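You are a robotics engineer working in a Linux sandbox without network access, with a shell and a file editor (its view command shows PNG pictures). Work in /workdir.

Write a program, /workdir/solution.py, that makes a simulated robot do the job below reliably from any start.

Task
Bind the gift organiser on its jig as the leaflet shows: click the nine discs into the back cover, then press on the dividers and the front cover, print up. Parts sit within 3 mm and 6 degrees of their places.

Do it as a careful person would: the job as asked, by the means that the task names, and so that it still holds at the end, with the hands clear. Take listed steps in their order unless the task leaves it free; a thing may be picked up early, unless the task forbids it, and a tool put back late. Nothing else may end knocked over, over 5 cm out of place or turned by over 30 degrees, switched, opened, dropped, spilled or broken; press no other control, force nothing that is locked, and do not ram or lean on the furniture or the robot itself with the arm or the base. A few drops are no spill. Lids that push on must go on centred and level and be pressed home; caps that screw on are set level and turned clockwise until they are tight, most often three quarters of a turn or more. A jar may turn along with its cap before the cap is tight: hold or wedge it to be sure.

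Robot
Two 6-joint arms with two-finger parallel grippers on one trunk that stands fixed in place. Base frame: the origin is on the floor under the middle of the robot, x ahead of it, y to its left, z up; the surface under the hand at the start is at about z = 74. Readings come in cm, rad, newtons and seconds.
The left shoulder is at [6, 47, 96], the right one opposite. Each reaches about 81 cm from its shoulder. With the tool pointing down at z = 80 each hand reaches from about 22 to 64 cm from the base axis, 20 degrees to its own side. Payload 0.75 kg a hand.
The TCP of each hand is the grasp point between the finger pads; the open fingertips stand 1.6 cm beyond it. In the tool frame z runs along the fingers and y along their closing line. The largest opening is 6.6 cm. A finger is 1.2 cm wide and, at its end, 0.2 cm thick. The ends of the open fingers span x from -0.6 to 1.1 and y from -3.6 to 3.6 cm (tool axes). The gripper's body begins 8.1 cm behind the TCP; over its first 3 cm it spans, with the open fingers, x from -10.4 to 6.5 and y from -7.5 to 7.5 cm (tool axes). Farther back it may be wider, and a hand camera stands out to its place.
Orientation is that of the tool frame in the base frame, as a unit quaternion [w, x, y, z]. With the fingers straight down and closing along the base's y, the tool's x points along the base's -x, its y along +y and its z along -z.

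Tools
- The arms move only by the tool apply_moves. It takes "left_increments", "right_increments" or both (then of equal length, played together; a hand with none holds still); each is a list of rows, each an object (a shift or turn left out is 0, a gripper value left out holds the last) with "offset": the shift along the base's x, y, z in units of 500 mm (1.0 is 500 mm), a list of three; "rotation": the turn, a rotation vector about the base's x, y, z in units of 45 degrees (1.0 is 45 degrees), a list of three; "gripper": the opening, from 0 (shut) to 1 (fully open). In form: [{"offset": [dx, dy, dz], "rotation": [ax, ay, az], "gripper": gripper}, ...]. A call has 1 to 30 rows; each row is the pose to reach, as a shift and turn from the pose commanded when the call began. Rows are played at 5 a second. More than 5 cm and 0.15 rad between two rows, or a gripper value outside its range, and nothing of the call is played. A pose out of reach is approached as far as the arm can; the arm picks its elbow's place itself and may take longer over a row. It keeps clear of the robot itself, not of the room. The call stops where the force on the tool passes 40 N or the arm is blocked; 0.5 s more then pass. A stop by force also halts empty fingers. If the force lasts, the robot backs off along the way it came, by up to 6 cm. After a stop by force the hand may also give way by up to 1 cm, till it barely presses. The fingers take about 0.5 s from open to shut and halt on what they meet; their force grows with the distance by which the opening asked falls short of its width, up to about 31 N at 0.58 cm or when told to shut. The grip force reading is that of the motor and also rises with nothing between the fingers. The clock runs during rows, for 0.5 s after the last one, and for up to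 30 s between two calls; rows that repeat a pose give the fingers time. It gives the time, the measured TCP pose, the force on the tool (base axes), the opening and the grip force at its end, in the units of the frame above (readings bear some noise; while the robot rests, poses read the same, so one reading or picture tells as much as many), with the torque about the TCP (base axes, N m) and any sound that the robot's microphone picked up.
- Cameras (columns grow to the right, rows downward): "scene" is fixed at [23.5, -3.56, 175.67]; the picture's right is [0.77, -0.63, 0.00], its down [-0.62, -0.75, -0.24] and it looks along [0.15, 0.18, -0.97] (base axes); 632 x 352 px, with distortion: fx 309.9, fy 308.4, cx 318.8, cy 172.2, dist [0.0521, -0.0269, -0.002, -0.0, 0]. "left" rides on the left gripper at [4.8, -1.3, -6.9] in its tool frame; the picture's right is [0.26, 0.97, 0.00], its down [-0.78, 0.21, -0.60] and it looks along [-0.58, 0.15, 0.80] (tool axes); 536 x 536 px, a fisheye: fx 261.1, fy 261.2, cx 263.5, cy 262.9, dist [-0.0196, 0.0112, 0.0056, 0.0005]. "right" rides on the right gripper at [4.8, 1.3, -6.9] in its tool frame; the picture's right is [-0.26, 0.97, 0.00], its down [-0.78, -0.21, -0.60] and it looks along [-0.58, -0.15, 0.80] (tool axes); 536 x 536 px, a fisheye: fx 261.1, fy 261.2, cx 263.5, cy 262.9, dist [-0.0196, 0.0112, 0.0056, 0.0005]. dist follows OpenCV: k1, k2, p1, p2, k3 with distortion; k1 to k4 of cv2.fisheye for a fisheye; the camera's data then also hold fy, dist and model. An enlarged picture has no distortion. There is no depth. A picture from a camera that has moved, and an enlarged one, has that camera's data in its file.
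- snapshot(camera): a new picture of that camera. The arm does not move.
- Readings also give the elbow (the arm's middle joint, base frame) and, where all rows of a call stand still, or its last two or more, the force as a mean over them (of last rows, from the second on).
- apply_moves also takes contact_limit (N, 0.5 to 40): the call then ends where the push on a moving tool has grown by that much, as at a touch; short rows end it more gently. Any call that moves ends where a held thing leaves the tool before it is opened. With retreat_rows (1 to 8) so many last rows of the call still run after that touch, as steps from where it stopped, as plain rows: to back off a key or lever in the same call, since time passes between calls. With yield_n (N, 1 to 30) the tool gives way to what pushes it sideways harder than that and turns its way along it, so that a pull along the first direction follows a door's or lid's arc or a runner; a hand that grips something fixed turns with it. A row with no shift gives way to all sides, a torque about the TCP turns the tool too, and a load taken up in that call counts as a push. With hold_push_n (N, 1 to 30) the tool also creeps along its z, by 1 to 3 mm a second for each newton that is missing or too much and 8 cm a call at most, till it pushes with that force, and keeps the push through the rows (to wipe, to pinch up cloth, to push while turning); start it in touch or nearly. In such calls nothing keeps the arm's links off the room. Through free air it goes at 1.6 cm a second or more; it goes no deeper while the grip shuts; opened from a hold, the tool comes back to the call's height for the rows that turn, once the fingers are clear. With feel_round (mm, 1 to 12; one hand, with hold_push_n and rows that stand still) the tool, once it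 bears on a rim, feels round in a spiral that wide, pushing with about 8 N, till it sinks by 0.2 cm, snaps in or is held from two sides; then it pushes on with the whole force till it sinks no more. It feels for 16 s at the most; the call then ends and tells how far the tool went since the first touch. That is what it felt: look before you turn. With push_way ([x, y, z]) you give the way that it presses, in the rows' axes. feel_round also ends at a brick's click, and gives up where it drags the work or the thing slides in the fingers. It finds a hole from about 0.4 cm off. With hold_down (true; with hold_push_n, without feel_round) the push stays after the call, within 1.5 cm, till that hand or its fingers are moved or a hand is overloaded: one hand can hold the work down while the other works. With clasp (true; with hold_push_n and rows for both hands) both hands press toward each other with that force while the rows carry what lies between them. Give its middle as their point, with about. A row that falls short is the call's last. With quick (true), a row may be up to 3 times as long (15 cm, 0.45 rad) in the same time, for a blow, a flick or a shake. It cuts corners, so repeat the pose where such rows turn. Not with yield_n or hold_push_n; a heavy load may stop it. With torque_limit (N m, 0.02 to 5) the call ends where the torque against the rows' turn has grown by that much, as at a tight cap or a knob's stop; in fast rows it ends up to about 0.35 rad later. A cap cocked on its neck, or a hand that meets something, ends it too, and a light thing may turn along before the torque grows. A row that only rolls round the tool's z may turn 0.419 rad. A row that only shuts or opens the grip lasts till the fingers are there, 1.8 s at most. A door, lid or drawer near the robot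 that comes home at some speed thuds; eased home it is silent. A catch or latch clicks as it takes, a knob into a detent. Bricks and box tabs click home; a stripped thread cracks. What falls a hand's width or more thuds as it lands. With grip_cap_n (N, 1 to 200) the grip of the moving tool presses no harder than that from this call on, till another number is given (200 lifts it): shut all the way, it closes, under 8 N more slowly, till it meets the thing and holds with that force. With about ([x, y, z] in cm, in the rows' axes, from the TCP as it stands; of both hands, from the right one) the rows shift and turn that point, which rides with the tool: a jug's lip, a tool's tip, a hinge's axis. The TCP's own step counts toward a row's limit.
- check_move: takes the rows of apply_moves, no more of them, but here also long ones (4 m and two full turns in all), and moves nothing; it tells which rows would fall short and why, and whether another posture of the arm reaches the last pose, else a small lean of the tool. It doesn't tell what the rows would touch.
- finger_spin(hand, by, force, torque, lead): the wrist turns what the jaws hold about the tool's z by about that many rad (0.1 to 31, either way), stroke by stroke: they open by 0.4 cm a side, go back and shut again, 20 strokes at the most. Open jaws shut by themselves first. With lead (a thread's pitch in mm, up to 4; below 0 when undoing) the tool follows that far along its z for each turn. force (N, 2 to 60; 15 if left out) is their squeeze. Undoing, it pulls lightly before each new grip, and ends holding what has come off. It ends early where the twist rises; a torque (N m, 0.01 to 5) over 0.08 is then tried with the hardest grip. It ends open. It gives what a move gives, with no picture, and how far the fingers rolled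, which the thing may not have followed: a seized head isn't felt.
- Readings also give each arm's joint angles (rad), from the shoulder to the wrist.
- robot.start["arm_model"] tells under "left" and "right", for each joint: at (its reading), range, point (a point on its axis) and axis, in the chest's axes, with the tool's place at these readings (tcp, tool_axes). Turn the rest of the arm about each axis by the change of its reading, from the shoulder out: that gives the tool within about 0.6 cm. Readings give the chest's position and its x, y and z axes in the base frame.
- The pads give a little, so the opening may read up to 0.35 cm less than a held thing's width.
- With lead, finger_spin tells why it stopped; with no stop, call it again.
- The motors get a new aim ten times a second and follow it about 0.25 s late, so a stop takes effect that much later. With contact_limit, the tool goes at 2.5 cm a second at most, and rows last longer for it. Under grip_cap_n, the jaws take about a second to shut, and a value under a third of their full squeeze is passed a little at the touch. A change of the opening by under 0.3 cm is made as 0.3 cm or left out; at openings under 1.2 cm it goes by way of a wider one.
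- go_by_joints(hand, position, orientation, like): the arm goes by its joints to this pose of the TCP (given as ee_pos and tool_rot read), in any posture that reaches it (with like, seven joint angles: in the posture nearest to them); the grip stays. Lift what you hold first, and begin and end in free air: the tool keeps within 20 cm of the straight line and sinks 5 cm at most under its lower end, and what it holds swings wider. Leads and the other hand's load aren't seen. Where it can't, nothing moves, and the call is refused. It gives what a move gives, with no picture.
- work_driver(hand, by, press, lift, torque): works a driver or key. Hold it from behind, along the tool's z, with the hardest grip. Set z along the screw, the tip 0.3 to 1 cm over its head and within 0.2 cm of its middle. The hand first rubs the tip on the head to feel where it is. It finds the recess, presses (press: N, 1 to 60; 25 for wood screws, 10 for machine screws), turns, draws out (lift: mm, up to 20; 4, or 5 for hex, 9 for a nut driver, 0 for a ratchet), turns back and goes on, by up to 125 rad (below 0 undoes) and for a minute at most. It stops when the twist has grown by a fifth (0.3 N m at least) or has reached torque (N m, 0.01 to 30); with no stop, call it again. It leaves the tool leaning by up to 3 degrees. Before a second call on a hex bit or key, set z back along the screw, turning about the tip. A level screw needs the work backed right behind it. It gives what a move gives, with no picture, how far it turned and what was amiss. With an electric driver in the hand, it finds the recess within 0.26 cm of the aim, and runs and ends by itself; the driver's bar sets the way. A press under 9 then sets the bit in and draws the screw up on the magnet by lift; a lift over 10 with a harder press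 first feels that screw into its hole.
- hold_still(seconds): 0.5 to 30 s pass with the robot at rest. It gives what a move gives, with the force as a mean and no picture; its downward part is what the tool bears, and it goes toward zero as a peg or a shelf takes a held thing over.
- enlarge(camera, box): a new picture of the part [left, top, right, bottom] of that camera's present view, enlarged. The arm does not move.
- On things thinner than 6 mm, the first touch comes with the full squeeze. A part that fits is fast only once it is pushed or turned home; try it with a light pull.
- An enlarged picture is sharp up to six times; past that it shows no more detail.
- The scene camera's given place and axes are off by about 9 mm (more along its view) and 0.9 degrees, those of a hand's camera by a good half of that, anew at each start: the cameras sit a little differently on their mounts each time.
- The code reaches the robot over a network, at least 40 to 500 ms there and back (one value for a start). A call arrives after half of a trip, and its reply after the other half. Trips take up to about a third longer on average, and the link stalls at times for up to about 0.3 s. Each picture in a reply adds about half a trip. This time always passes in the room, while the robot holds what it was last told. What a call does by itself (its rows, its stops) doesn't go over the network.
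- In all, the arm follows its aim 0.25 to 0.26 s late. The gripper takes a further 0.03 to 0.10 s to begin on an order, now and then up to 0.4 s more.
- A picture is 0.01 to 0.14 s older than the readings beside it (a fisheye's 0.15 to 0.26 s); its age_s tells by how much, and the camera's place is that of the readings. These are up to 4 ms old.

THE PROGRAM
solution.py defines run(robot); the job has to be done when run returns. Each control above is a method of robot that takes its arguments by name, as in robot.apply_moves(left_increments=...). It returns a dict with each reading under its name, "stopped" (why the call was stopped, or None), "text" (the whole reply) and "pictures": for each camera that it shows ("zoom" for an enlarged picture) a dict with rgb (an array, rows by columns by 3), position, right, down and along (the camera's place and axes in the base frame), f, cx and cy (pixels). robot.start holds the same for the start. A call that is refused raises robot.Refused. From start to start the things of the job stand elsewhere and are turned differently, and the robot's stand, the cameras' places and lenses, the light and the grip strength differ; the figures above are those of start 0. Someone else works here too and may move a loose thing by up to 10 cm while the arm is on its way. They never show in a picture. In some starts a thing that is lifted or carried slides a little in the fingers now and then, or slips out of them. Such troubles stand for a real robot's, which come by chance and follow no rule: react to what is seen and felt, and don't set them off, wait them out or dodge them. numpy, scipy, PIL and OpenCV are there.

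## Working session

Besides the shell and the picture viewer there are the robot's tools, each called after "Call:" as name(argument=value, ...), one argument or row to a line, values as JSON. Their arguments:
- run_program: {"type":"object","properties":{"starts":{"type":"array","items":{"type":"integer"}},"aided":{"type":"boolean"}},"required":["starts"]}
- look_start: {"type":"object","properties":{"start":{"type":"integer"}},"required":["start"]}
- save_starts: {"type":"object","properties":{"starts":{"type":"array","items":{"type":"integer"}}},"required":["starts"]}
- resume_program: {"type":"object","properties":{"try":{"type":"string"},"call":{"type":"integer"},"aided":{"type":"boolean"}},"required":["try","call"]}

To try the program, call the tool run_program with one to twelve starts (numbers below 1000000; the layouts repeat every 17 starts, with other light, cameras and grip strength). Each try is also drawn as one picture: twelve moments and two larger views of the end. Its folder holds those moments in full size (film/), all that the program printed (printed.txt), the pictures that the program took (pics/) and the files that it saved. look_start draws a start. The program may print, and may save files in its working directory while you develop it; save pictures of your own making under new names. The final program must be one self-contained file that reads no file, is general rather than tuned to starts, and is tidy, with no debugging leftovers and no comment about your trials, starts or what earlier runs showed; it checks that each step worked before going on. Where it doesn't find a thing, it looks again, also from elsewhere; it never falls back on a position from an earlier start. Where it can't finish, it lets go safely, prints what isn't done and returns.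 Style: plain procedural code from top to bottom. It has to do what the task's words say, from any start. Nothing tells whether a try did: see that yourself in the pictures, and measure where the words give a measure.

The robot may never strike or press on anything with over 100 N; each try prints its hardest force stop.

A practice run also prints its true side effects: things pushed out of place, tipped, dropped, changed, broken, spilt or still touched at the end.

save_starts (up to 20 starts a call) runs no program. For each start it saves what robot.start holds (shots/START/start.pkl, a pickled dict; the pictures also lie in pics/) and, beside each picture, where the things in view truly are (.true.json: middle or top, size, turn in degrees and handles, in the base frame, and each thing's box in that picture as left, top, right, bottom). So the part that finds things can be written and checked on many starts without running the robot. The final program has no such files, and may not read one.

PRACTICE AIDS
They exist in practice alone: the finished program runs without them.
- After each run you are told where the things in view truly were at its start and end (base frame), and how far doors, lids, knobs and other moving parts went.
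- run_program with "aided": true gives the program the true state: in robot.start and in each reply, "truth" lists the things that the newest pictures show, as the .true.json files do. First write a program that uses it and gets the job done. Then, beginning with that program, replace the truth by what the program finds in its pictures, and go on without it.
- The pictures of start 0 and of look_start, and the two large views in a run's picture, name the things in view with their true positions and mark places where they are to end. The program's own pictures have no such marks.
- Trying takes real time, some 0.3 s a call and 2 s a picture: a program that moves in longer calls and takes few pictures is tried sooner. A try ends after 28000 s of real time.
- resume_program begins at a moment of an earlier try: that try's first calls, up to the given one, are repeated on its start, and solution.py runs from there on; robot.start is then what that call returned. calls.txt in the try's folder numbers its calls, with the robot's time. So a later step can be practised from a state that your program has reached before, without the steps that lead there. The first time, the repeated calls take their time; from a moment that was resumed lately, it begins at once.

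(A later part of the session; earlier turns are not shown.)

View /tmp/a.png

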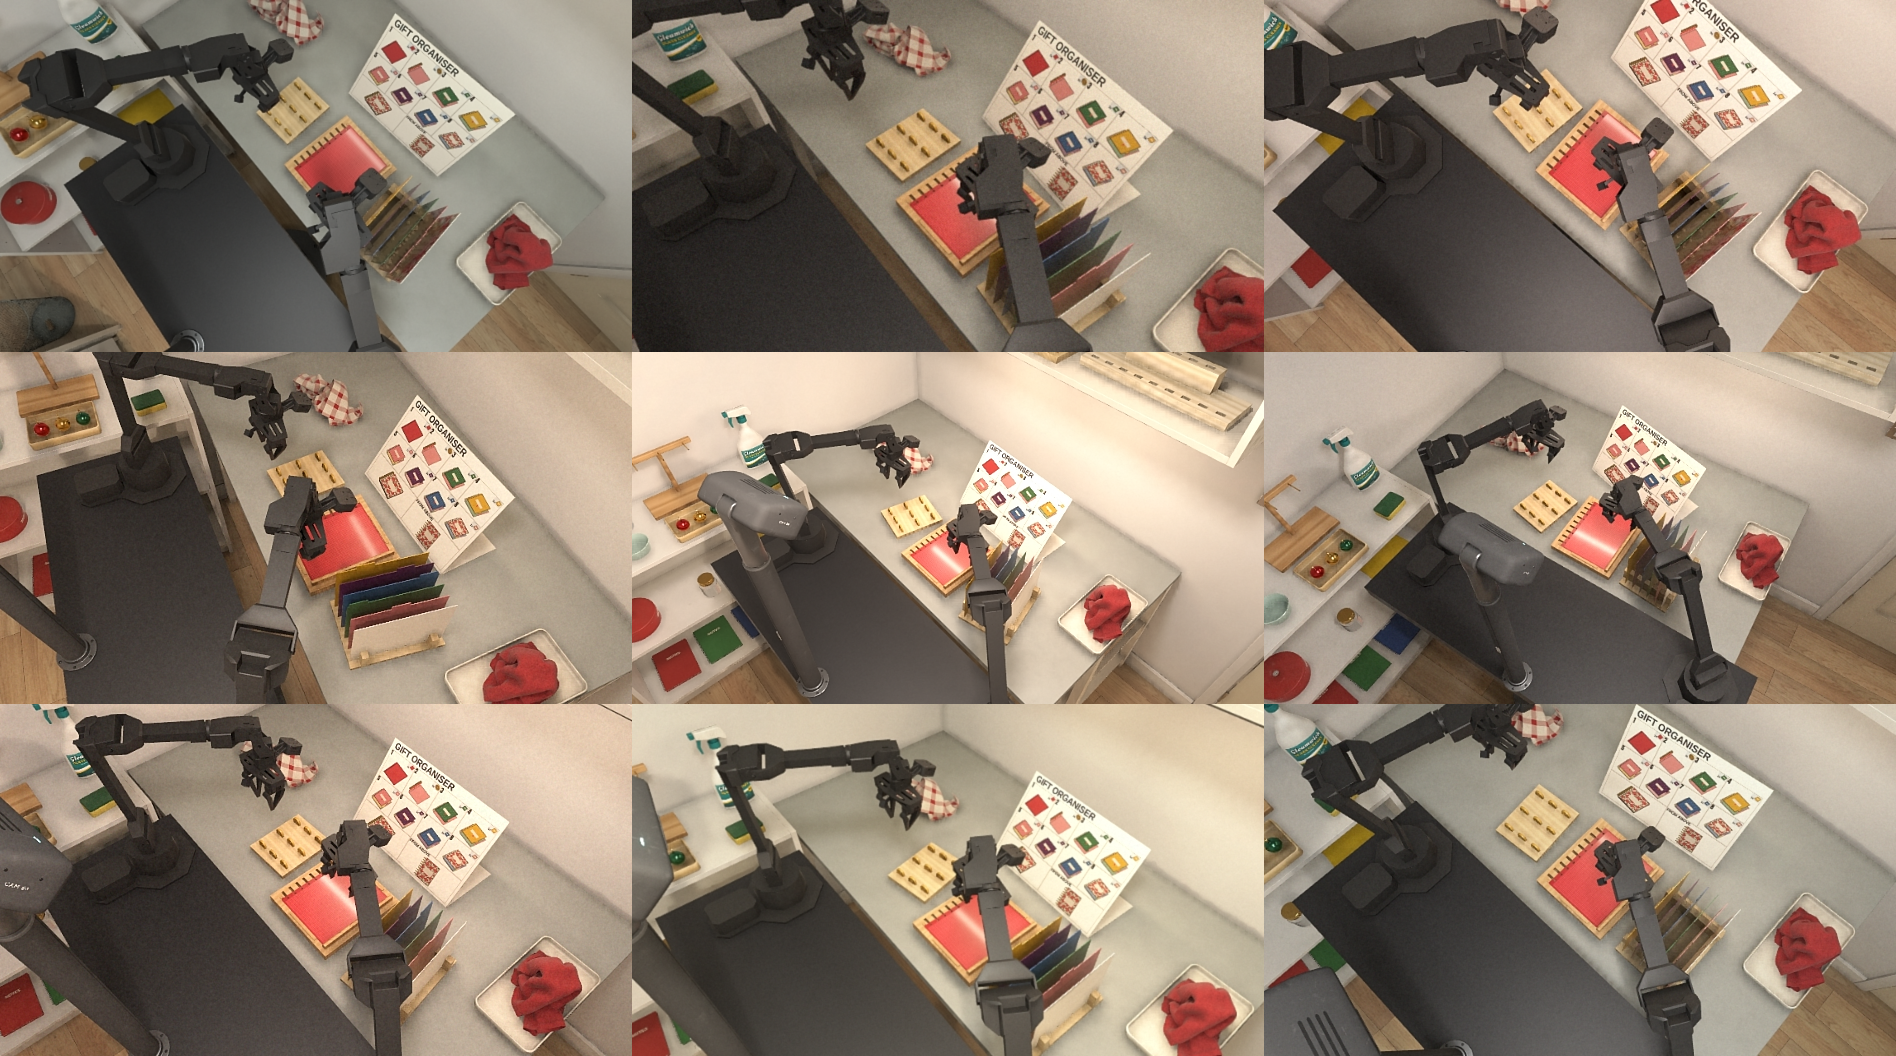

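View /tmp/b.png

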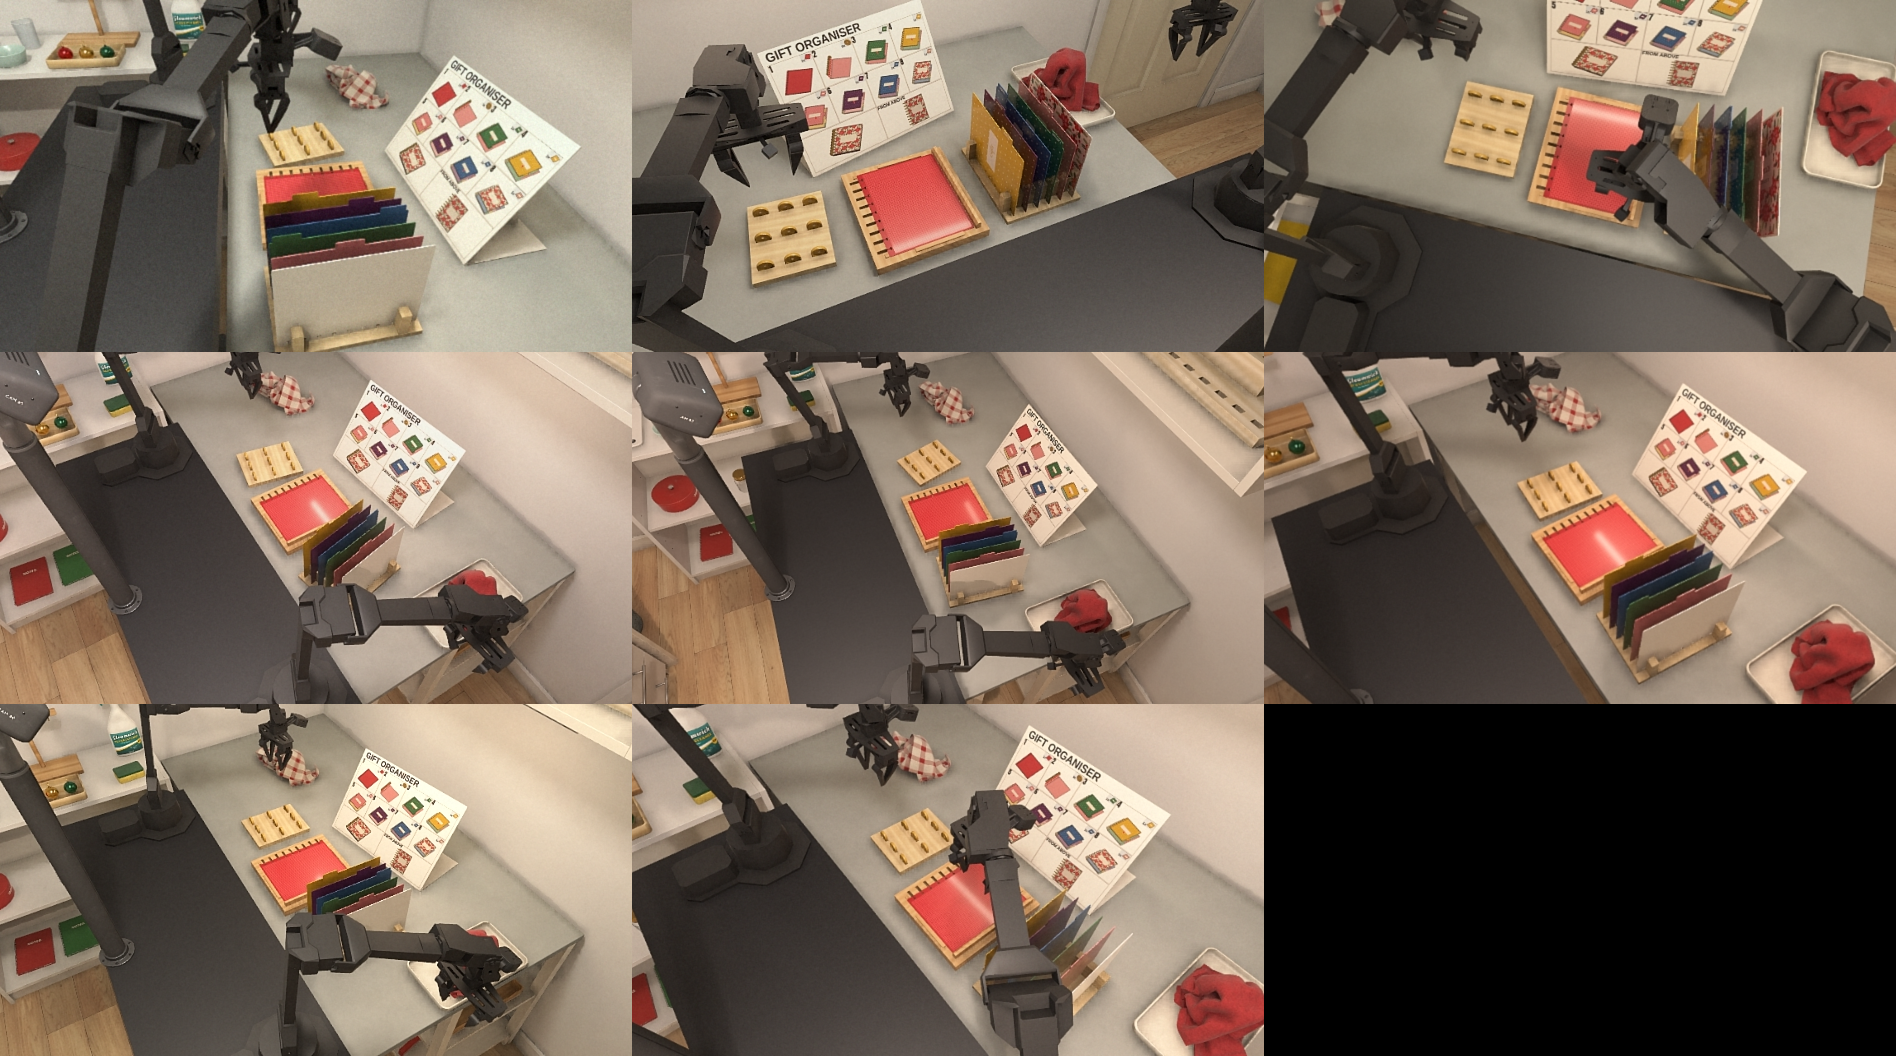

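```bash
cd /workdir; python3 -c "
import json,pickle
names=set()
for i in range(17):
    T={}
    for c in ('scene','left','right'):
        for t in json.load(open(f'shots/{i}/pics/000_{c}.true.json'))['things']:
            T[(t['name'],tuple(t.get('centre',[0])))]=t
    d=pickle.load(open(f'shots/{i}/start.pkl','rb'))
    ds=[t for (n,c),t in T.items() if 'binding disc' in n]
    import numpy as np
    print(i,d['left_ee_pos'],d['right_ee_pos'],'discs',len(ds),np.mean([t['centre'] for t in ds],0).round(1),ds[0]['yaw'])
    for (n,c),t in T.items():
        if 'binding disc' in n or 'divider' in n and 'yellow' not in n or 'floral' in n: continue
        t=dict(t); t.pop('box',0)
        print('    ',t)
"
cat > solution.py <<'E'
import numpy as np, pickle
from scipy.spatial.transform import Rotation as Rot
def run(robot):
    print(robot.start.keys())
    print(robot.start.get('truth'))
    r=robot.enlarge(camera='scene',box=[740-632,0,960-632,180])
    r=robot.enlarge(camera='scene',box=[790-632,10,880-632,100])
    r=robot.enlarge(camera='scene',box=[860-632,0,950-632,90])
    r=robot.enlarge(camera='scene',box=[810-632,80,950-632,170])
    r=robot.enlarge(camera='scene',box=[830-632,140,1000-632,280])
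    r=robot.enlarge(camera='scene',box=[840-632,170,910-632,240])
    r=robot.enlarge(camera='scene',box=[740-632,190,840-632,290])
    r=robot.enlarge(camera='scene',box=[955-632,70,1095-632,230])
    print({k:v for k,v in r['pictures']['zoom'].items() if k!='rgb'}, r['pictures']['zoom']['rgb'].shape)
    print(r['text'])
E
```

```text
0 [34.87, 36.22, 101.6] [29.03, -0.67, 105.19] discs 9 [45.4 39.4 76.3] -86.0
     {'name': 'yellow gifts divider', 'centre': [42.5, -5.6, 84.7], 'size': [19.0, 23.5, 0.2], 'yaw': 97.0, 'tilt': 91, 'foot_top_z': [75.2, 94.2]}
     {'name': 'disc holder', 'centre': [45.4, 39.4, 74.8], 'size': [16.0, 20.0, 1.6], 'yaw': -86.0, 'tilt': 0, 'foot_top_z': [74.0, 75.6]}
1 [29.1, 34.87, 108.32] [35.35, -1.31, 97.75] discs 9 [45.3 37.9 76.3] -88.0
     {'name': 'yellow gifts divider', 'centre': [43.9, -6.2, 84.7], 'size': [19.0, 23.5, 0.2], 'yaw': 83.0, 'tilt': 91, 'foot_top_z': [75.2, 94.2]}
     {'name': 'sheet sorter', 'centre': [42.9, -13.8, 77.1], 'size': [19.0, 25.0, 6.2], 'yaw': -97.0, 'tilt': 0, 'foot_top_z': [74.0, 80.2]}
2 [32.38, 26.51, 109.82] [35.39, 0.08, 97.69] discs 9 [39.3 32.  76.3] -98.0
     {'name': 'yellow gifts divider', 'centre': [40.5, -10.8, 84.7], 'size': [19.0, 23.5, 0.2], 'yaw': 81.0, 'tilt': 91, 'foot_top_z': [75.2, 94.2]}
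     {'name': 'red check back cover', 'centre': [39.4, 7.8, 76.7], 'size': [19.0, 24.1, 0.2], 'yaw': -90.0, 'tilt': 0, 'foot_top_z': [76.6, 76.7]}
3 [37.38, 25.7, 102.87] [34.9, -5.9, 102.93] discs 9 [50.6 34.7 76.3] -87.0
     {'name': 'yellow gifts divider', 'centre': [51.8, -11.9, 84.7], 'size': [19.0, 23.5, 0.2], 'yaw': 81.0, 'tilt': 91, 'foot_top_z': [75.2, 94.2]}
     {'name': 'disc holder', 'centre': [50.6, 34.7, 74.8], 'size': [16.0, 20.0, 1.6], 'yaw': -87.0, 'tilt': 0, 'foot_top_z': [74.0, 75.6]}
4 [37.21, 34.83, 103.47] [35.24, -2.87, 97.84] discs 9 [46.4 38.7 76.3] -103.0
     {'name': 'yellow gifts divider', 'centre': [41.2, -6.9, 84.7], 'size': [19.0, 23.5, 0.2], 'yaw': 104.0, 'tilt': 91, 'foot_top_z': [75.2, 94.2]}
     {'name': 'sheet sorter', 'centre': [43.1, -14.3, 77.1], 'size': [19.0, 25.0, 6.2], 'yaw': -76.0, 'tilt': 0, 'foot_top_z': [74.0, 80.2]}
5 [36.55, 29.4, 110.32] [35.25, -2.79, 97.82] discs 9 [40.3 33.2 76.3] -101.0
     {'name': 'yellow gifts divider', 'centre': [39.1, -10.9, 84.7], 'size': [19.0, 23.5, 0.2], 'yaw': 86.0, 'tilt': 91, 'foot_top_z': [75.2, 94.2]}
     {'name': 'red check back cover', 'centre': [39.4, 7.8, 76.7], 'size': [19.0, 24.1, 0.2], 'yaw': -90.0, 'tilt': 0, 'foot_top_z': [76.6, 76.7]}
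6 [34.55, 30.14, 103.55] [35.37, -0.74, 97.76] discs 9 [42.4 32.8 76.3] -87.0
     {'name': 'yellow gifts divider', 'centre': [37.8, -11.5, 84.7], 'size': [19.0, 23.5, 0.2], 'yaw': 97.0, 'tilt': 91, 'foot_top_z': [75.2, 94.2]}
     {'name': 'red check back cover', 'centre': [39.4, 7.8, 76.7], 'size': [19.0, 24.1, 0.2], 'yaw': -90.0, 'tilt': 0, 'foot_top_z': [76.6, 76.7]}
7 [37.54, 32.43, 103.98] [35.38, -1.92, 101.23] discs 9 [47.1 34.7 76.3] -81.0
     {'name': 'yellow gifts divider', 'centre': [42.4, -11.4, 84.7], 'size': [19.0, 23.5, 0.2], 'yaw': 90.0, 'tilt': 91, 'foot_top_z': [75.2, 94.2]}
     {'name': 'red check back cover', 'centre': [44.4, 7.8, 76.7], 'size': [19.0, 24.1, 0.2], 'yaw': -90.0, 'tilt': 0, 'foot_top_z': [76.6, 76.7]}
8 [36.49, 38.66, 108.11] [35.36, -0.98, 97.74] discs 9 [39.3 33.8 76.3] -85.0
     {'name': 'yellow gifts divider', 'centre': [39.4, -10.9, 84.7], 'size': [19.0, 23.5, 0.2], 'yaw': 90.0, 'tilt': 91, 'foot_top_z': [75.2, 94.2]}
     {'name': 'red check back cover', 'centre': [39.4, 7.8, 76.7], 'size': [19.0, 24.1, 0.2], 'yaw': -90.0, 'tilt': 0, 'foot_top_z': [76.6, 76.7]}
9 [36.17, 34.62, 106.75] [28.98, -1.41, 104.55] discs 9 [38.6 33.  76.3] -77.0
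     {'name': 'yellow gifts divider', 'centre': [38.2, -10.8, 84.7], 'size': [19.0, 23.5, 0.2], 'yaw': 92.0, 'tilt': 91, 'foot_top_z': [75.2, 94.2]}
     {'name': 'red check back cover', 'centre': [39.4, 7.8, 76.7], 'size': [19.0, 24.1, 0.2], 'yaw': -90.0, 'tilt': 0, 'foot_top_z': [76.6, 76.7]}
10 [33.27, 38.16, 103.37] [40.66, -57.23, 96.84] discs 9 [42.  39.6 76.3] -95.0
     {'name': 'yellow gifts divider', 'centre': [39.2, -6.6, 84.7], 'size': [19.0, 23.5, 0.2], 'yaw': 89.0, 'tilt': 91, 'foot_top_z': [75.2, 94.2]}
     {'name': 'disc holder', 'centre': [42.0, 39.6, 74.8], 'size': [16.0, 20.0, 1.6], 'yaw': -95.0, 'tilt': 0, 'foot_top_z': [74.0, 75.6]}
11 [45.12, 35.95, 104.33] [29.02, -0.5, 104.75] discs 9 [39.9 33.4 76.3] -89.0
     {'name': 'yellow gifts divider', 'centre': [38.6, -10.5, 84.7], 'size': [19.0, 23.5, 0.2], 'yaw': 97.0, 'tilt': 91, 'foot_top_z': [75.2, 94.2]}
     {'name': 'disc holder', 'centre': [39.9, 33.4, 74.8], 'size': [16.0, 20.0, 1.6], 'yaw': -89.0, 'tilt': 0, 'foot_top_z': [74.0, 75.6]}
12 [34.49, 32.21, 110.07] [39.33, -61.13, 98.65] discs 9 [39.4 33.  76.3] -100.0
     {'name': 'yellow gifts divider', 'centre': [37.3, -12.0, 84.7], 'size': [19.0, 23.5, 0.2], 'yaw': 102.0, 'tilt': 91, 'foot_top_z': [75.2, 94.2]}
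     {'name': 'red christmas t-shirt', 'centre': [62.5, -45.6, 78.2], 'corners': [[50.8, -48.8, 75.3], [55.2, -53.7, 76.5], [71.2, -49.0, 75.2], [71.8, -38.6, 74.6]], 'top_z': 87.3, 'own_corners': [[61.8, -38.4, 74.6], [63.6, -45.4, 74.5], [52.4, -49.9, 74.5], [70.5, -40.4, 74.5]], 'lies_open': 0.18, 'neck': [61.0, -51.5, 75.1]}
13 [32.51, 40.78, 104.94] [40.75, -57.09, 96.75] discs 9 [42.3 39.6 76.3] -75.0
     {'name': 'yellow gifts divider', 'centre': [40.5, -6.6, 84.7], 'size': [19.0, 23.5, 0.2], 'yaw': 82.0, 'tilt': 91, 'foot_top_z': [75.2, 94.2]}
     {'name': 'disc holder', 'centre': [42.3, 39.6, 74.8], 'size': [16.0, 20.0, 1.6], 'yaw': -75.0, 'tilt': 0, 'foot_top_z': [74.0, 75.6]}
14 [32.74, 29.91, 108.51] [39.92, -59.43, 96.54] discs 9 [46.3 37.  76.3] -94.0
     {'name': 'yellow gifts divider', 'centre': [44.7, -6.4, 84.7], 'size': [19.0, 23.5, 0.2], 'yaw': 85.0, 'tilt': 91, 'foot_top_z': [75.2, 94.2]}
     {'name': 'disc holder', 'centre': [46.3, 37.0, 74.8], 'size': [16.0, 20.0, 1.6], 'yaw': -94.0, 'tilt': 0, 'foot_top_z': [74.0, 75.6]}
15 [44.03, 33.84, 101.55] [39.27, -61.02, 96.38] discs 9 [41.5 34.4 76.3] -91.0
     {'name': 'yellow gifts divider', 'centre': [41.8, -11.8, 84.7], 'size': [19.0, 23.5, 0.2], 'yaw': 87.0, 'tilt': 91, 'foot_top_z': [75.2, 94.2]}
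     {'name': 'disc holder', 'centre': [41.5, 34.4, 74.8], 'size': [16.0, 20.0, 1.6], 'yaw': -91.0, 'tilt': 0, 'foot_top_z': [74.0, 75.6]}
16 [33.2, 34.07, 103.53] [35.37, 0.55, 97.69] discs 9 [41.7 34.  76.3] -92.0
     {'name': 'yellow gifts divider', 'centre': [38.9, -11.1, 84.7], 'size': [19.0, 23.5, 0.2], 'yaw': 92.0, 'tilt': 91, 'foot_top_z': [75.2, 94.2]}
     {'name': 'red check back cover', 'centre': [39.4, 7.8, 76.7], 'size': [19.0, 24.1, 0.2], 'yaw': -90.0, 'tilt': 0, 'foot_top_z': [76.6, 76.7]}
```

Call:
run_program(
  starts=[10],
  aided=true,
)

```text
start 10: the program ran to its end; ended at 4 s after 8 calls; force stops 0; side effects: none; picture: runs/002_start10/film.png
truly, at the start (base frame, cm): gold binding disc middle [35.5, 45.4, 76.3], turned -95.0 degrees; gold binding disc middle [35.0, 40.2, 76.3], turned -95.0 degrees; gold binding disc middle [34.6, 35.1, 76.3], turned -95.0 degrees; gold binding disc middle [42.5, 44.8, 76.3], turned -95.0 degrees; gold binding disc middle [42.0, 39.6, 76.3], turned -95.0 degrees; gold binding disc middle [41.5, 34.4, 76.3], turned -95.0 degrees; gold binding disc middle [49.4, 44.1, 76.3], turned -95.0 degrees; gold binding disc middle [49.0, 39.0, 76.3], turned -95.0 degrees; gold binding disc middle [48.5, 33.8, 76.3], turned -95.0 degrees; green budget divider middle [39.1, -15.6, 84.7], turned 89.0 degrees; yellow gifts divider middle [39.2, -6.6, 84.7], turned 89.0 degrees; pink cards divider middle [39.1, -18.6, 84.7], turned 89.0 degrees; purple party divider middle [39.2, -9.6, 84.7], turned 89.0 degrees; blue menu divider middle [39.2, -12.6, 84.7], turned 89.0 degrees; floral front cover middle [39.0, -21.7, 84.7], turned -91.0 degrees; disc holder middle [42.0, 39.6, 74.8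], turned -95.0 degrees
truly, at the end (base frame, cm): gold binding disc middle [35.5, 45.4, 76.3], turned -95.0 degrees; gold binding disc middle [35.0, 40.2, 76.3], turned -95.0 degrees; gold binding disc middle [34.6, 35.1, 76.3], turned -95.0 degrees; gold binding disc middle [42.5, 44.8, 76.3], turned -95.0 degrees; gold binding disc middle [42.0, 39.6, 76.3], turned -95.0 degrees; gold binding disc middle [41.5, 34.4, 76.3], turned -95.0 degrees; gold binding disc middle [49.4, 44.1, 76.3], turned -95.0 degrees; gold binding disc middle [49.0, 39.0, 76.3], turned -95.0 degrees; gold binding disc middle [48.5, 33.8, 76.3], turned -95.0 degrees; green budget divider middle [39.1, -15.6, 84.7], turned 89.0 degrees; yellow gifts divider middle [39.2, -6.6, 84.7], turned 89.0 degrees; pink cards divider middle [39.1, -18.6, 84.7], turned 89.0 degrees; purple party divider middle [39.2, -9.6, 84.7], turned 89.0 degrees; blue menu divider middle [39.2, -12.6, 84.7], turned 89.0 degrees; floral front cover middle [39.0, -21.7, 84.7], turned -91.0 degrees; disc holder middle [42.0, 39.6, 74.8], turned -95.0 degrees
.5, 45.4, 76.3], 'size': [3.2, 0.7, 3.2], 'yaw': -95.0, 'tilt': 0, 'foot_top_z': [74.7, 77.9]}, {'name': 'gold binding disc', 'centre': [35.0, 40.2, 76.3], 'size': [3.2, 0.7, 3.2], 'yaw': -95.0, 'tilt': 0, 'foot_top_z': [74.7, 77.9]}, {'name': 'gold binding disc', 'centre': [34.6, 35.1, 76.3], 'size': [3.2, 0.7, 3.2], 'yaw': -95.0, 'tilt': 0, 'foot_top_z': [74.7, 77.9]}, {'name': 'gold binding disc', 'centre': [42.5, 44.8, 76.3], 'size': [3.2, 0.7, 3.2], 'yaw': -95.0, 'tilt': 0, 'foot_top_z': [74.7, 77.9]}, {'name': 'gold binding disc', 'centre': [42.0, 39.6, 76.3], 'size': [3.2, 0.7, 3.2], 'yaw': -95.0, 'tilt': 0, 'foot_top_z': [74.7, 77.9]}, {'name': 'gold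 binding disc', 'centre': [41.5, 34.4, 76.3], 'size': [3.2, 0.7, 3.2], 'yaw': -95.0, 'tilt': 0, 'foot_top_z': [74.7, 77.9]}, {'name': 'gold binding disc', 'centre': [49.4, 44.1, 76.3], 'size': [3.2, 0.7, 3.2], 'yaw': -95.0, 'tilt': 0, 'foot_top_z': [74.7, 77.9]}, {'name': 'gold binding disc', 'centre': [49.0, 39.0, 76.3], 'size': [3.2, 0.7, 3.2], 'yaw': -95.0, 'tilt': 0, 'foot_top_z': [74.7, 77.9]}, {'name': 'gold binding disc', 'centre': [48.5, 33.8, 76.3], 'size': [3.2, 0.7, 3.2], 'yaw': -95.0, 'tilt': 0, 'foot_top_z': [74.7, 77.9]}, {'name': 'green budget divider', 'centre': [39.1, -15.6, 84.7], 'size': [19.0, 23.5, 0.2], 'yaw': 89.0, 'tilt': 91, 'foot_top_z': [75.2, 94.2]}, {'name': 'yellow gifts divider', 'centre': [39.2, -6.6, 84.7], 'size': [19.0, 23.5, 0.2], 'yaw': 89.0, 'tilt': 91, 'foot_top_z': [75.2, 94.2]}, {'name': 'pink cards divider', 'centre': [39.1, -18.6, 84.7], 'size': [19.0, 23.5, 0.2], 'yaw': 89.0, 'tilt': 91, 'foot_top_z': [75.2, 94.2]}, {'name': 'purple party divider', 'centre': [39.2, -9.6, 84.7], 'size': [19.0, 23.5, 0.2], 'yaw': 89.0, 'tilt': 91, 'foot_top_z': [75.2, 94.2]}, {'name': 'blue menu divider', 'centre': [39.2, -12.6, 84.7], 'size': [19.0, 23.5, 0.2], 'yaw': 89.0, 'tilt': 91, 'foot_top_z': [75.2, 94.2]}, {'name': 'floral front cover', 'centre': [39.0, -21.7, 84.7], 'size': [19.0, 24.1, 0.2], 'yaw': -91.0, 'tilt': 90, 'foot_top_z': [75.2, 94.2]}, {'name': 'disc holder', 'centre': [42.0, 39.6, 74.8], 'size': [16.0, 20.0, 1.6], 'yaw': -95.0, 'tilt': 0, 'foot_top_z': [74.0, 75.6]}]
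{'position': array([-25.29,  33.47, 159.16]), 'right': array([-0.4109, -0.9117,  0.    ]), 'down': array([-0.6649,  0.2997, -0.6842]), 'along': array([ 0.6238, -0.2812, -0.7293]), 'f': 1047.6, 'cx': 154.2, 'cy': 224.0, 'age_s': 0.068} (351, 632, 3)
2.19 times; it has an f, cx and cy of its own
```

```bash
cd /workdir; ls runs/002_start10 runs/002_start10/pics; cat runs/002_start10/calls.txt; python3 -c "
import cv2,glob,numpy as np
fs=sorted(glob.glob('runs/002_start10/pics/*zoom*.png'))
ims=[cv2.imread(f) for f in fs]
print([i.shape for i in ims])
out=np.zeros((352*4,632*2,3),np.uint8)
for k,i in enumerate(ims):
    out[(k//2)*352:(k//2)*352+i.shape[0],(k%2)*632:(k%2)*632+i.shape[1]]=i
cv2.imwrite('/tmp/a.png',out)
"
```

```text
runs/002_start10:
calls.txt
film
film.png
pics
printed.txt
solution.py

runs/002_start10/pics:
000_left.json
000_left.png
000_right.json
000_right.png
000_scene.json
000_scene.png
001_zoom.json
001_zoom.png
002_zoom.json
002_zoom.png
003_zoom.json
003_zoom.png
004_zoom.json
004_zoom.png
005_zoom.json
005_zoom.png
006_zoom.json
006_zoom.png
007_zoom.json
007_zoom.png
008_zoom.json
008_zoom.png
1 0.2 s enlarge
2 0.7 s enlarge
3 1.2 s enlarge
4 1.7 s enlarge
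5 2.2 s enlarge
6 2.6 s enlarge
7 3.1 s enlarge
8 3.6 s enlarge
[(351, 632, 3), (351, 632, 3), (351, 632, 3), (351, 632, 3), (351, 632, 3), (351, 632, 3), (351, 632, 3), (351, 632, 3)]
```

View /tmp/a.png

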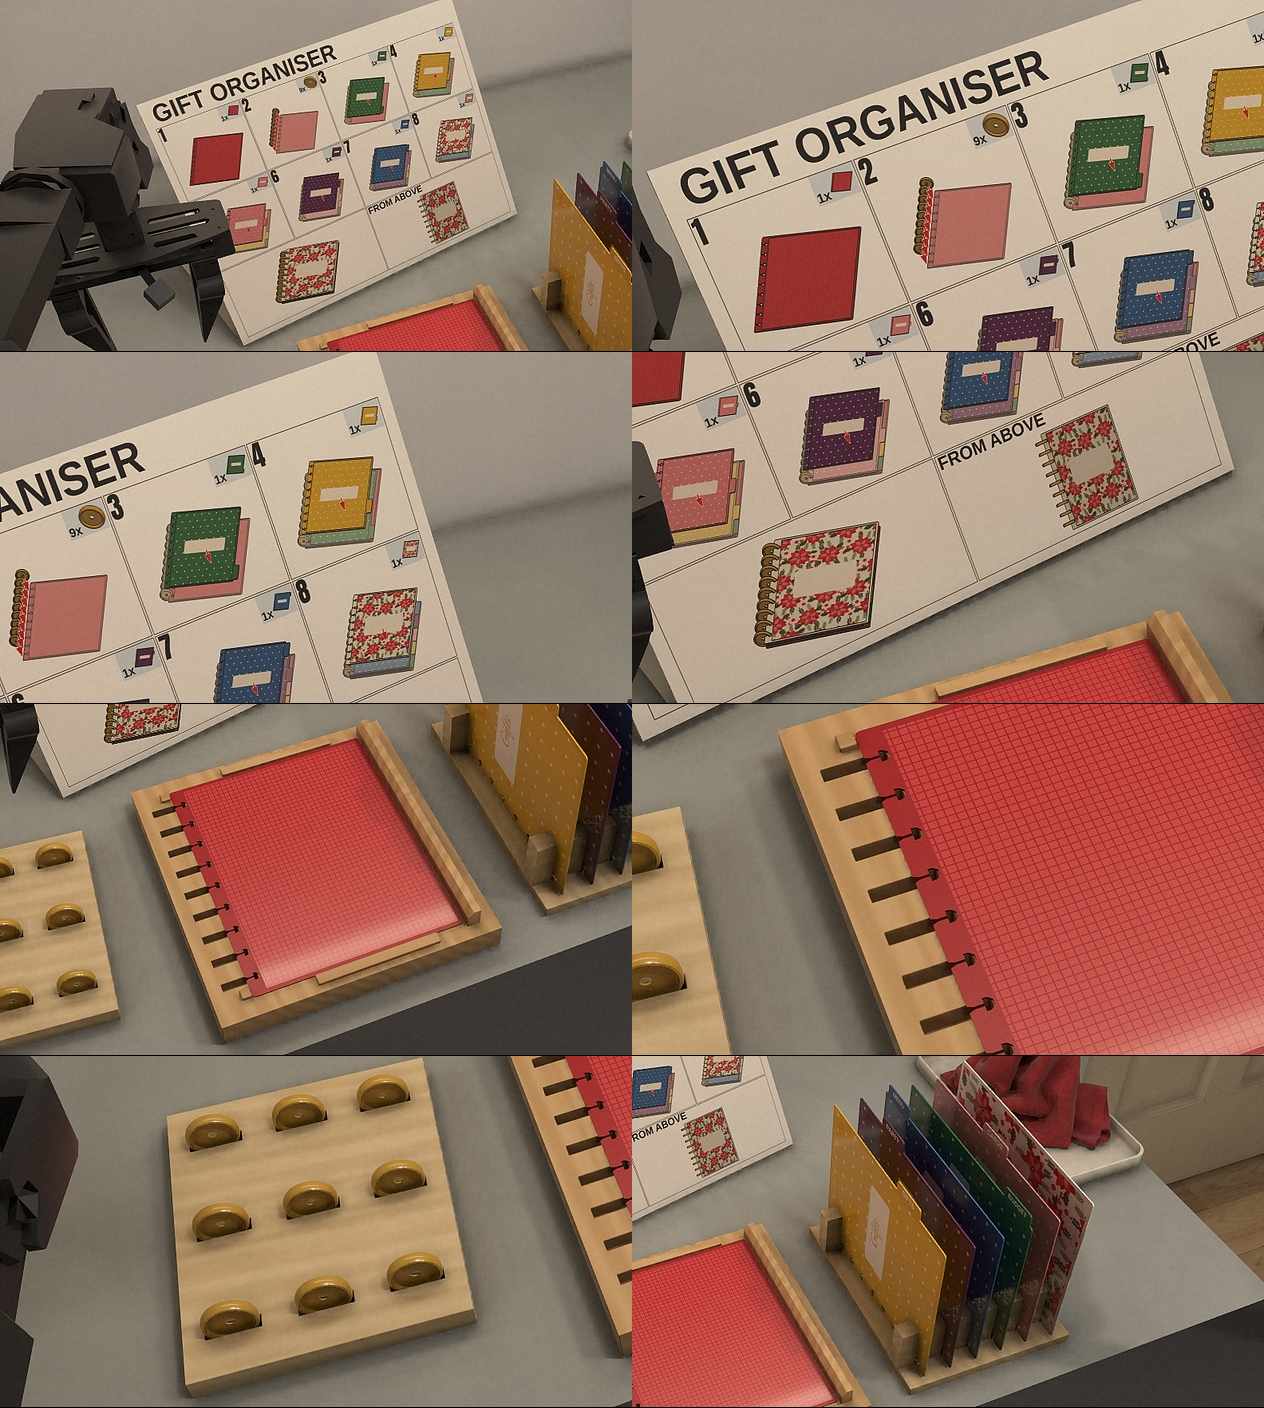

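View /workdir/runs/002_start10/film.png

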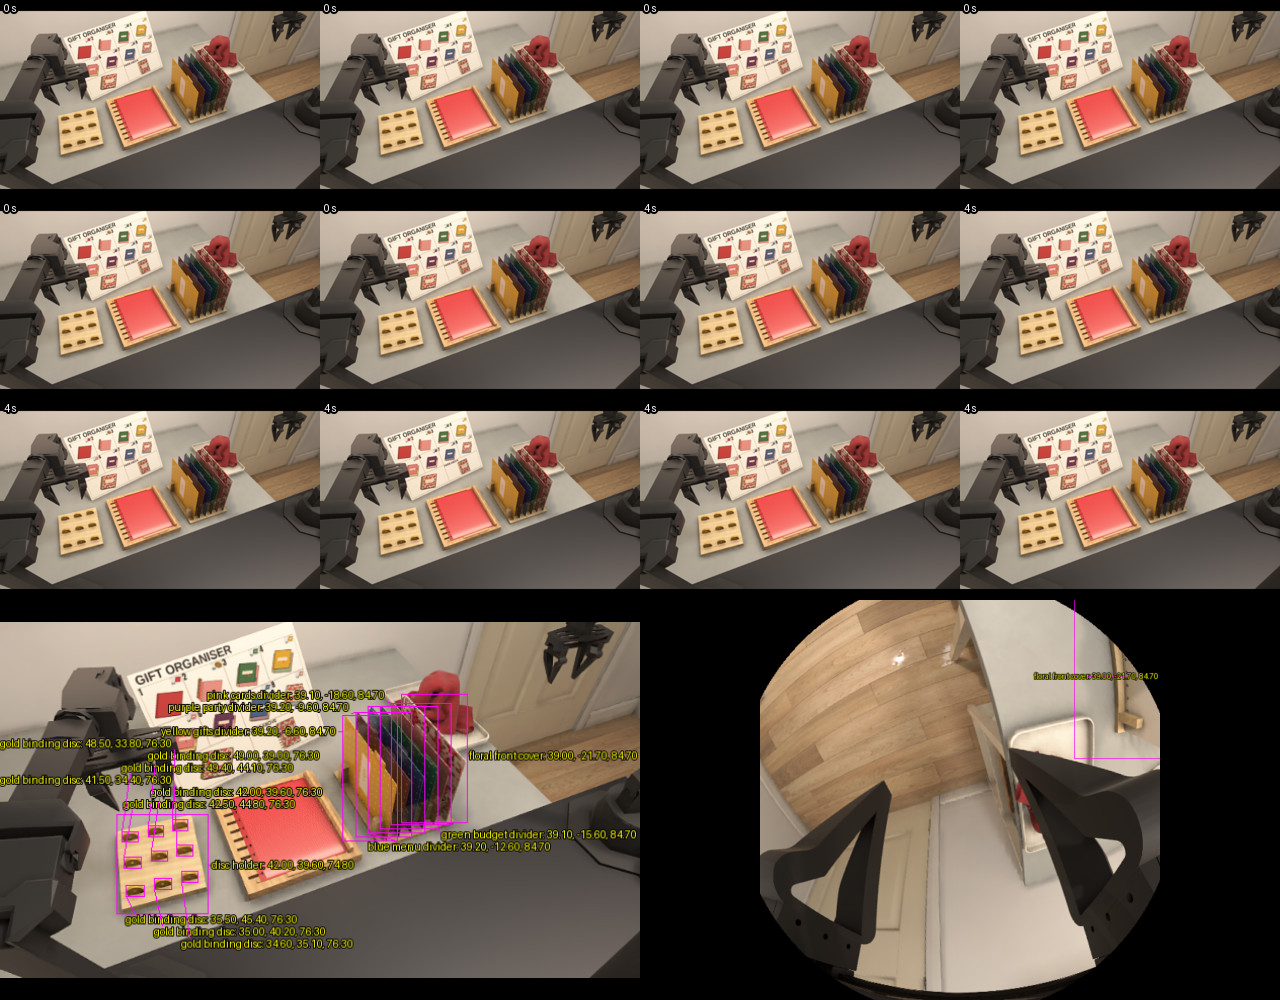

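```bash
mkdir -p /workdir/dev; cd /workdir/dev; cat > lib0.py <<'E'
import numpy as np, pickle, cv2
from scipy.spatial.transform import Rotation as Rot
np.set_printoptions(precision=2, suppress=True, linewidth=160)
S={}
def q2R(q): return Rot.from_quat([q[1],q[2],q[3],q[0]]).as_matrix()
def rot(axis,deg): return Rot.from_euler(axis,deg,degrees=True).as_matrix()
DOWN=np.diag([-1.,1,-1])
def pose(h):
    r=S['r']; return np.array(r[h+'_ee_pos']), q2R(r[h+'_tool_rot'])
def rows_to(dp,rv,step=3.0,rstep=0.13,grip=None,hold=0):
    n=int(max(1,np.ceil(np.linalg.norm(dp)/step),np.ceil(np.linalg.norm(rv)/rstep)))
    rows=[dict(offset=[float(v) for v in dp*k/n/50],rotation=[float(v) for v in rv*k/n/(np.pi/4)]) for k in range(1,n+1)]
    rows+= [dict(rows[-1]) for _ in range(hold)]
    if grip is not None:
        for r in rows: r['gripper']=float(grip)
    return rows
def rel(h,dp=(0,0,0),rv=(0,0,0),step=3.0,grip=None,hold=0,show=True,**kw):
    rows=rows_to(np.array(dp,float),np.array(rv,float),step=step,grip=grip,hold=hold)
    r=S['robot'].apply_moves(**{h+'_increments':rows},**kw)
    S['r']=r; S['n']=S.get('n',0)+1
    if show: print(S['n'],h,'dp',np.array(dp,float),'-> p',np.array(r[h+'_ee_pos']),'F',r[h+'_contact_force'],'w',r[h+'_width'],'g',r[h+'_gripper_force'],'stop',r['stopped'],[k+str(v) for k,v in r.items() if 'sound' in k or 'heard' in k])
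    return r
def goto(h,p,R=None,n=2,**kw):
    for i in range(n):
        p0,R0=pose(h)
        rv=Rot.from_matrix(R@R0.T).as_rotvec() if R is not None else np.zeros(3)
        r=rel(h,np.array(p)-p0,rv,**kw)
    return r
def zoom(c,box):
    S['n']=S.get('n',0)+1
    return S['robot'].enlarge(camera=c,box=[int(v) for v in box])
def init(robot):
    S['robot']=robot; S['r']=robot.start
E
cat > e1.py <<'E'
def run(robot):
    init(robot)
    r=goto('right',[35,-15,108],DOWN,n=1)
    print(r['text']); print(r.keys(), r['pictures'].keys())
    r=goto('left',[39.4,18,92],rot('z',-90)@DOWN)
    print(r['text'])
    r=goto('left',[39.4,18,84],rot('z',-90)@DOWN)
    print(r['text'])
    zoom('left',[150,100,400,350])
    r=goto('left',[39.4,18,92],rot('z',0)@DOWN,n=1)
    r=goto('left',[39.4,18,90],rot('z',90)@DOWN)
    r=goto('left',[39.4,18,84],rot('z',90)@DOWN)
    zoom('left',[150,100,400,350])
    print(r['truth'] if 'truth' in r else None)
E
cat lib0.py e1.py > ../solution.py
```

```text
(no output)
```

Call:
run_program(
  starts=[8],
  aided=true,
)

```text
start 8: the program ran to its end; ended at 20 s after 12 calls; force stops 0; side effects: none; picture: runs/003_start8/film.png
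truly, at the start (base frame, cm): gold binding disc middle [31.9, 38.4, 76.3], turned -85.0 degrees; gold binding disc middle [32.3, 33.2, 76.3], turned -85.0 degrees; gold binding disc middle [32.7, 28.0, 76.3], turned -85.0 degrees; gold binding disc middle [38.8, 39.0, 76.3], turned -85.0 degrees; gold binding disc middle [39.3, 33.8, 76.3], turned -85.0 degrees; gold binding disc middle [39.7, 28.6, 76.3], turned -85.0 degrees; gold binding disc middle [45.8, 39.5, 76.3], turned -85.0 degrees; gold binding disc middle [46.2, 34.4, 76.3], turned -85.0 degrees; gold binding disc middle [46.7, 29.2, 76.3], turned -85.0 degrees; green budget divider middle [39.4, -19.9, 84.7], turned 90.0 degrees; yellow gifts divider middle [39.4, -10.9, 84.7], turned 90.0 degrees; pink cards divider middle [39.4, -22.9, 84.7], turned 90.0 degrees; purple party divider middle [39.4, -13.9, 84.7], turned 90.0 degrees; blue menu divider middle [39.4, -16.9, 84.7], turned 90.0 degrees; floral front cover middle [39.4, -26.0, 84.7], turned -90.0 degrees; red check back cover middle [39.4, 7.8, 76.7], turned -90.0 degrees
truly, at the end (base frame, cm): gold binding disc middle [31.9, 38.4, 76.3], turned -85.0 degrees; gold binding disc middle [32.3, 33.2, 76.3], turned -85.0 degrees; gold binding disc middle [32.7, 28.0, 76.3], turned -85.0 degrees; gold binding disc middle [38.8, 39.0, 76.3], turned -85.0 degrees; gold binding disc middle [39.3, 33.8, 76.3], turned -85.0 degrees; gold binding disc middle [39.7, 28.6, 76.3], turned -85.0 degrees; gold binding disc middle [45.8, 39.5, 76.3], turned -85.0 degrees; gold binding disc middle [46.2, 34.4, 76.3], turned -85.0 degrees; gold binding disc middle [46.7, 29.2, 76.3], turned -85.0 degrees; green budget divider middle [39.4, -19.9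, 84.7], turned 90.0 degrees; yellow gifts divider middle [39.4, -10.9, 84.7], turned 90.0 degrees; pink cards divider middle [39.4, -22.9, 84.7], turned 90.0 degrees; purple party divider middle [39.4, -13.9, 84.7], turned 90.0 degrees; blue menu divider middle [39.4, -16.9, 84.7], turned 90.0 degrees; floral front cover middle [39.4, -26.0, 84.7], turned -90.0 degrees; red check back cover middle [39.4, 7.8, 76.7], turned -90.0 degrees
7, -9.1, 0.8] w 6.61 g 0.0 stop None []
10 left dp [-0.04  0.23 -5.91] -> p [39.55 18.   85.29] F [1.5, -2.3, 3.9] w 6.61 g 0.0 stop None []
11 left dp [-0.15  0.   -1.29] -> p [39.45 18.08 83.84] F [0.8, 0.0, 4.5] w 6.61 g 0.1 stop None []
[{'name': 'gold binding disc', 'centre': [31.9, 38.4, 76.3], 'size': [3.2, 0.7, 3.2], 'yaw': -85.0, 'tilt': 0, 'foot_top_z': [74.7, 77.9]}, {'name': 'gold binding disc', 'centre': [32.3, 33.2, 76.3], 'size': [3.2, 0.7, 3.2], 'yaw': -85.0, 'tilt': 0, 'foot_top_z': [74.7, 77.9]}, {'name': 'gold binding disc', 'centre': [32.7, 28.0, 76.3], 'size': [3.2, 0.7, 3.2], 'yaw': -85.0, 'tilt': 0, 'foot_top_z': [74.7, 77.9]}, {'name': 'gold binding disc', 'centre': [38.8, 39.0, 76.3], 'size': [3.2, 0.7, 3.2], 'yaw': -85.0, 'tilt': 0, 'foot_top_z': [74.7, 77.9]}, {'name': 'gold binding disc', 'centre': [39.3, 33.8, 76.3], 'size': [3.2, 0.7, 3.2], 'yaw': -85.0, 'tilt': 0, 'foot_top_z': [74.7, 77.9]}, {'name': 'gold binding disc', 'centre': [39.7, 28.6, 76.3], 'size': [3.2, 0.7, 3.2], 'yaw': -85.0, 'tilt': 0, 'foot_top_z': [74.7, 77.9]}, {'name': 'gold binding disc', 'centre': [45.8, 39.5, 76.3], 'size': [3.2, 0.7, 3.2], 'yaw': -85.0, 'tilt': 0, 'foot_top_z': [74.7, 77.9]}, {'name': 'gold binding disc', 'centre': [46.2, 34.4, 76.3], 'size': [3.2, 0.7, 3.2], 'yaw': -85.0, 'tilt': 0, 'foot_top_z': [74.7, 77.9]}, {'name':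 'gold binding disc', 'centre': [46.7, 29.2, 76.3], 'size': [3.2, 0.7, 3.2], 'yaw': -85.0, 'tilt': 0, 'foot_top_z': [74.7, 77.9]}, {'name': 'green budget divider', 'centre': [39.4, -19.9, 84.7], 'size': [19.0, 23.5, 0.2], 'yaw': 90.0, 'tilt': 91, 'foot_top_z': [75.2, 94.2]}, {'name': 'yellow gifts divider', 'centre': [39.4, -10.9, 84.7], 'size': [19.0, 23.5, 0.2], 'yaw': 90.0, 'tilt': 91, 'foot_top_z': [75.2, 94.2]}, {'name': 'pink cards divider', 'centre': [39.4, -22.9, 84.7], 'size': [19.0, 23.5, 0.2], 'yaw': 90.0, 'tilt': 91, 'foot_top_z': [75.2, 94.2]}, {'name': 'purple party divider', 'centre': [39.4, -13.9, 84.7], 'size': [19.0, 23.5, 0.2], 'yaw': 90.0, 'tilt': 91, 'foot_top_z': [75.2, 94.2]}, {'name': 'blue menu divider', 'centre': [39.4, -16.9, 84.7], 'size': [19.0, 23.5, 0.2], 'yaw': 90.0, 'tilt': 91, 'foot_top_z': [75.2, 94.2]}, {'name': 'floral front cover', 'centre': [39.4, -26.0, 84.7], 'size': [19.0, 24.1, 0.2], 'yaw': -90.0, 'tilt': 90, 'foot_top_z': [75.2, 94.2]}, {'name': 'red check back cover', 'centre': [39.4, 7.8, 76.7], 'size': [19.0, 24.1, 0.2], 'yaw': -90.0, 'tilt': 0, 'foot_top_z': [76.6, 76.7]}]
```

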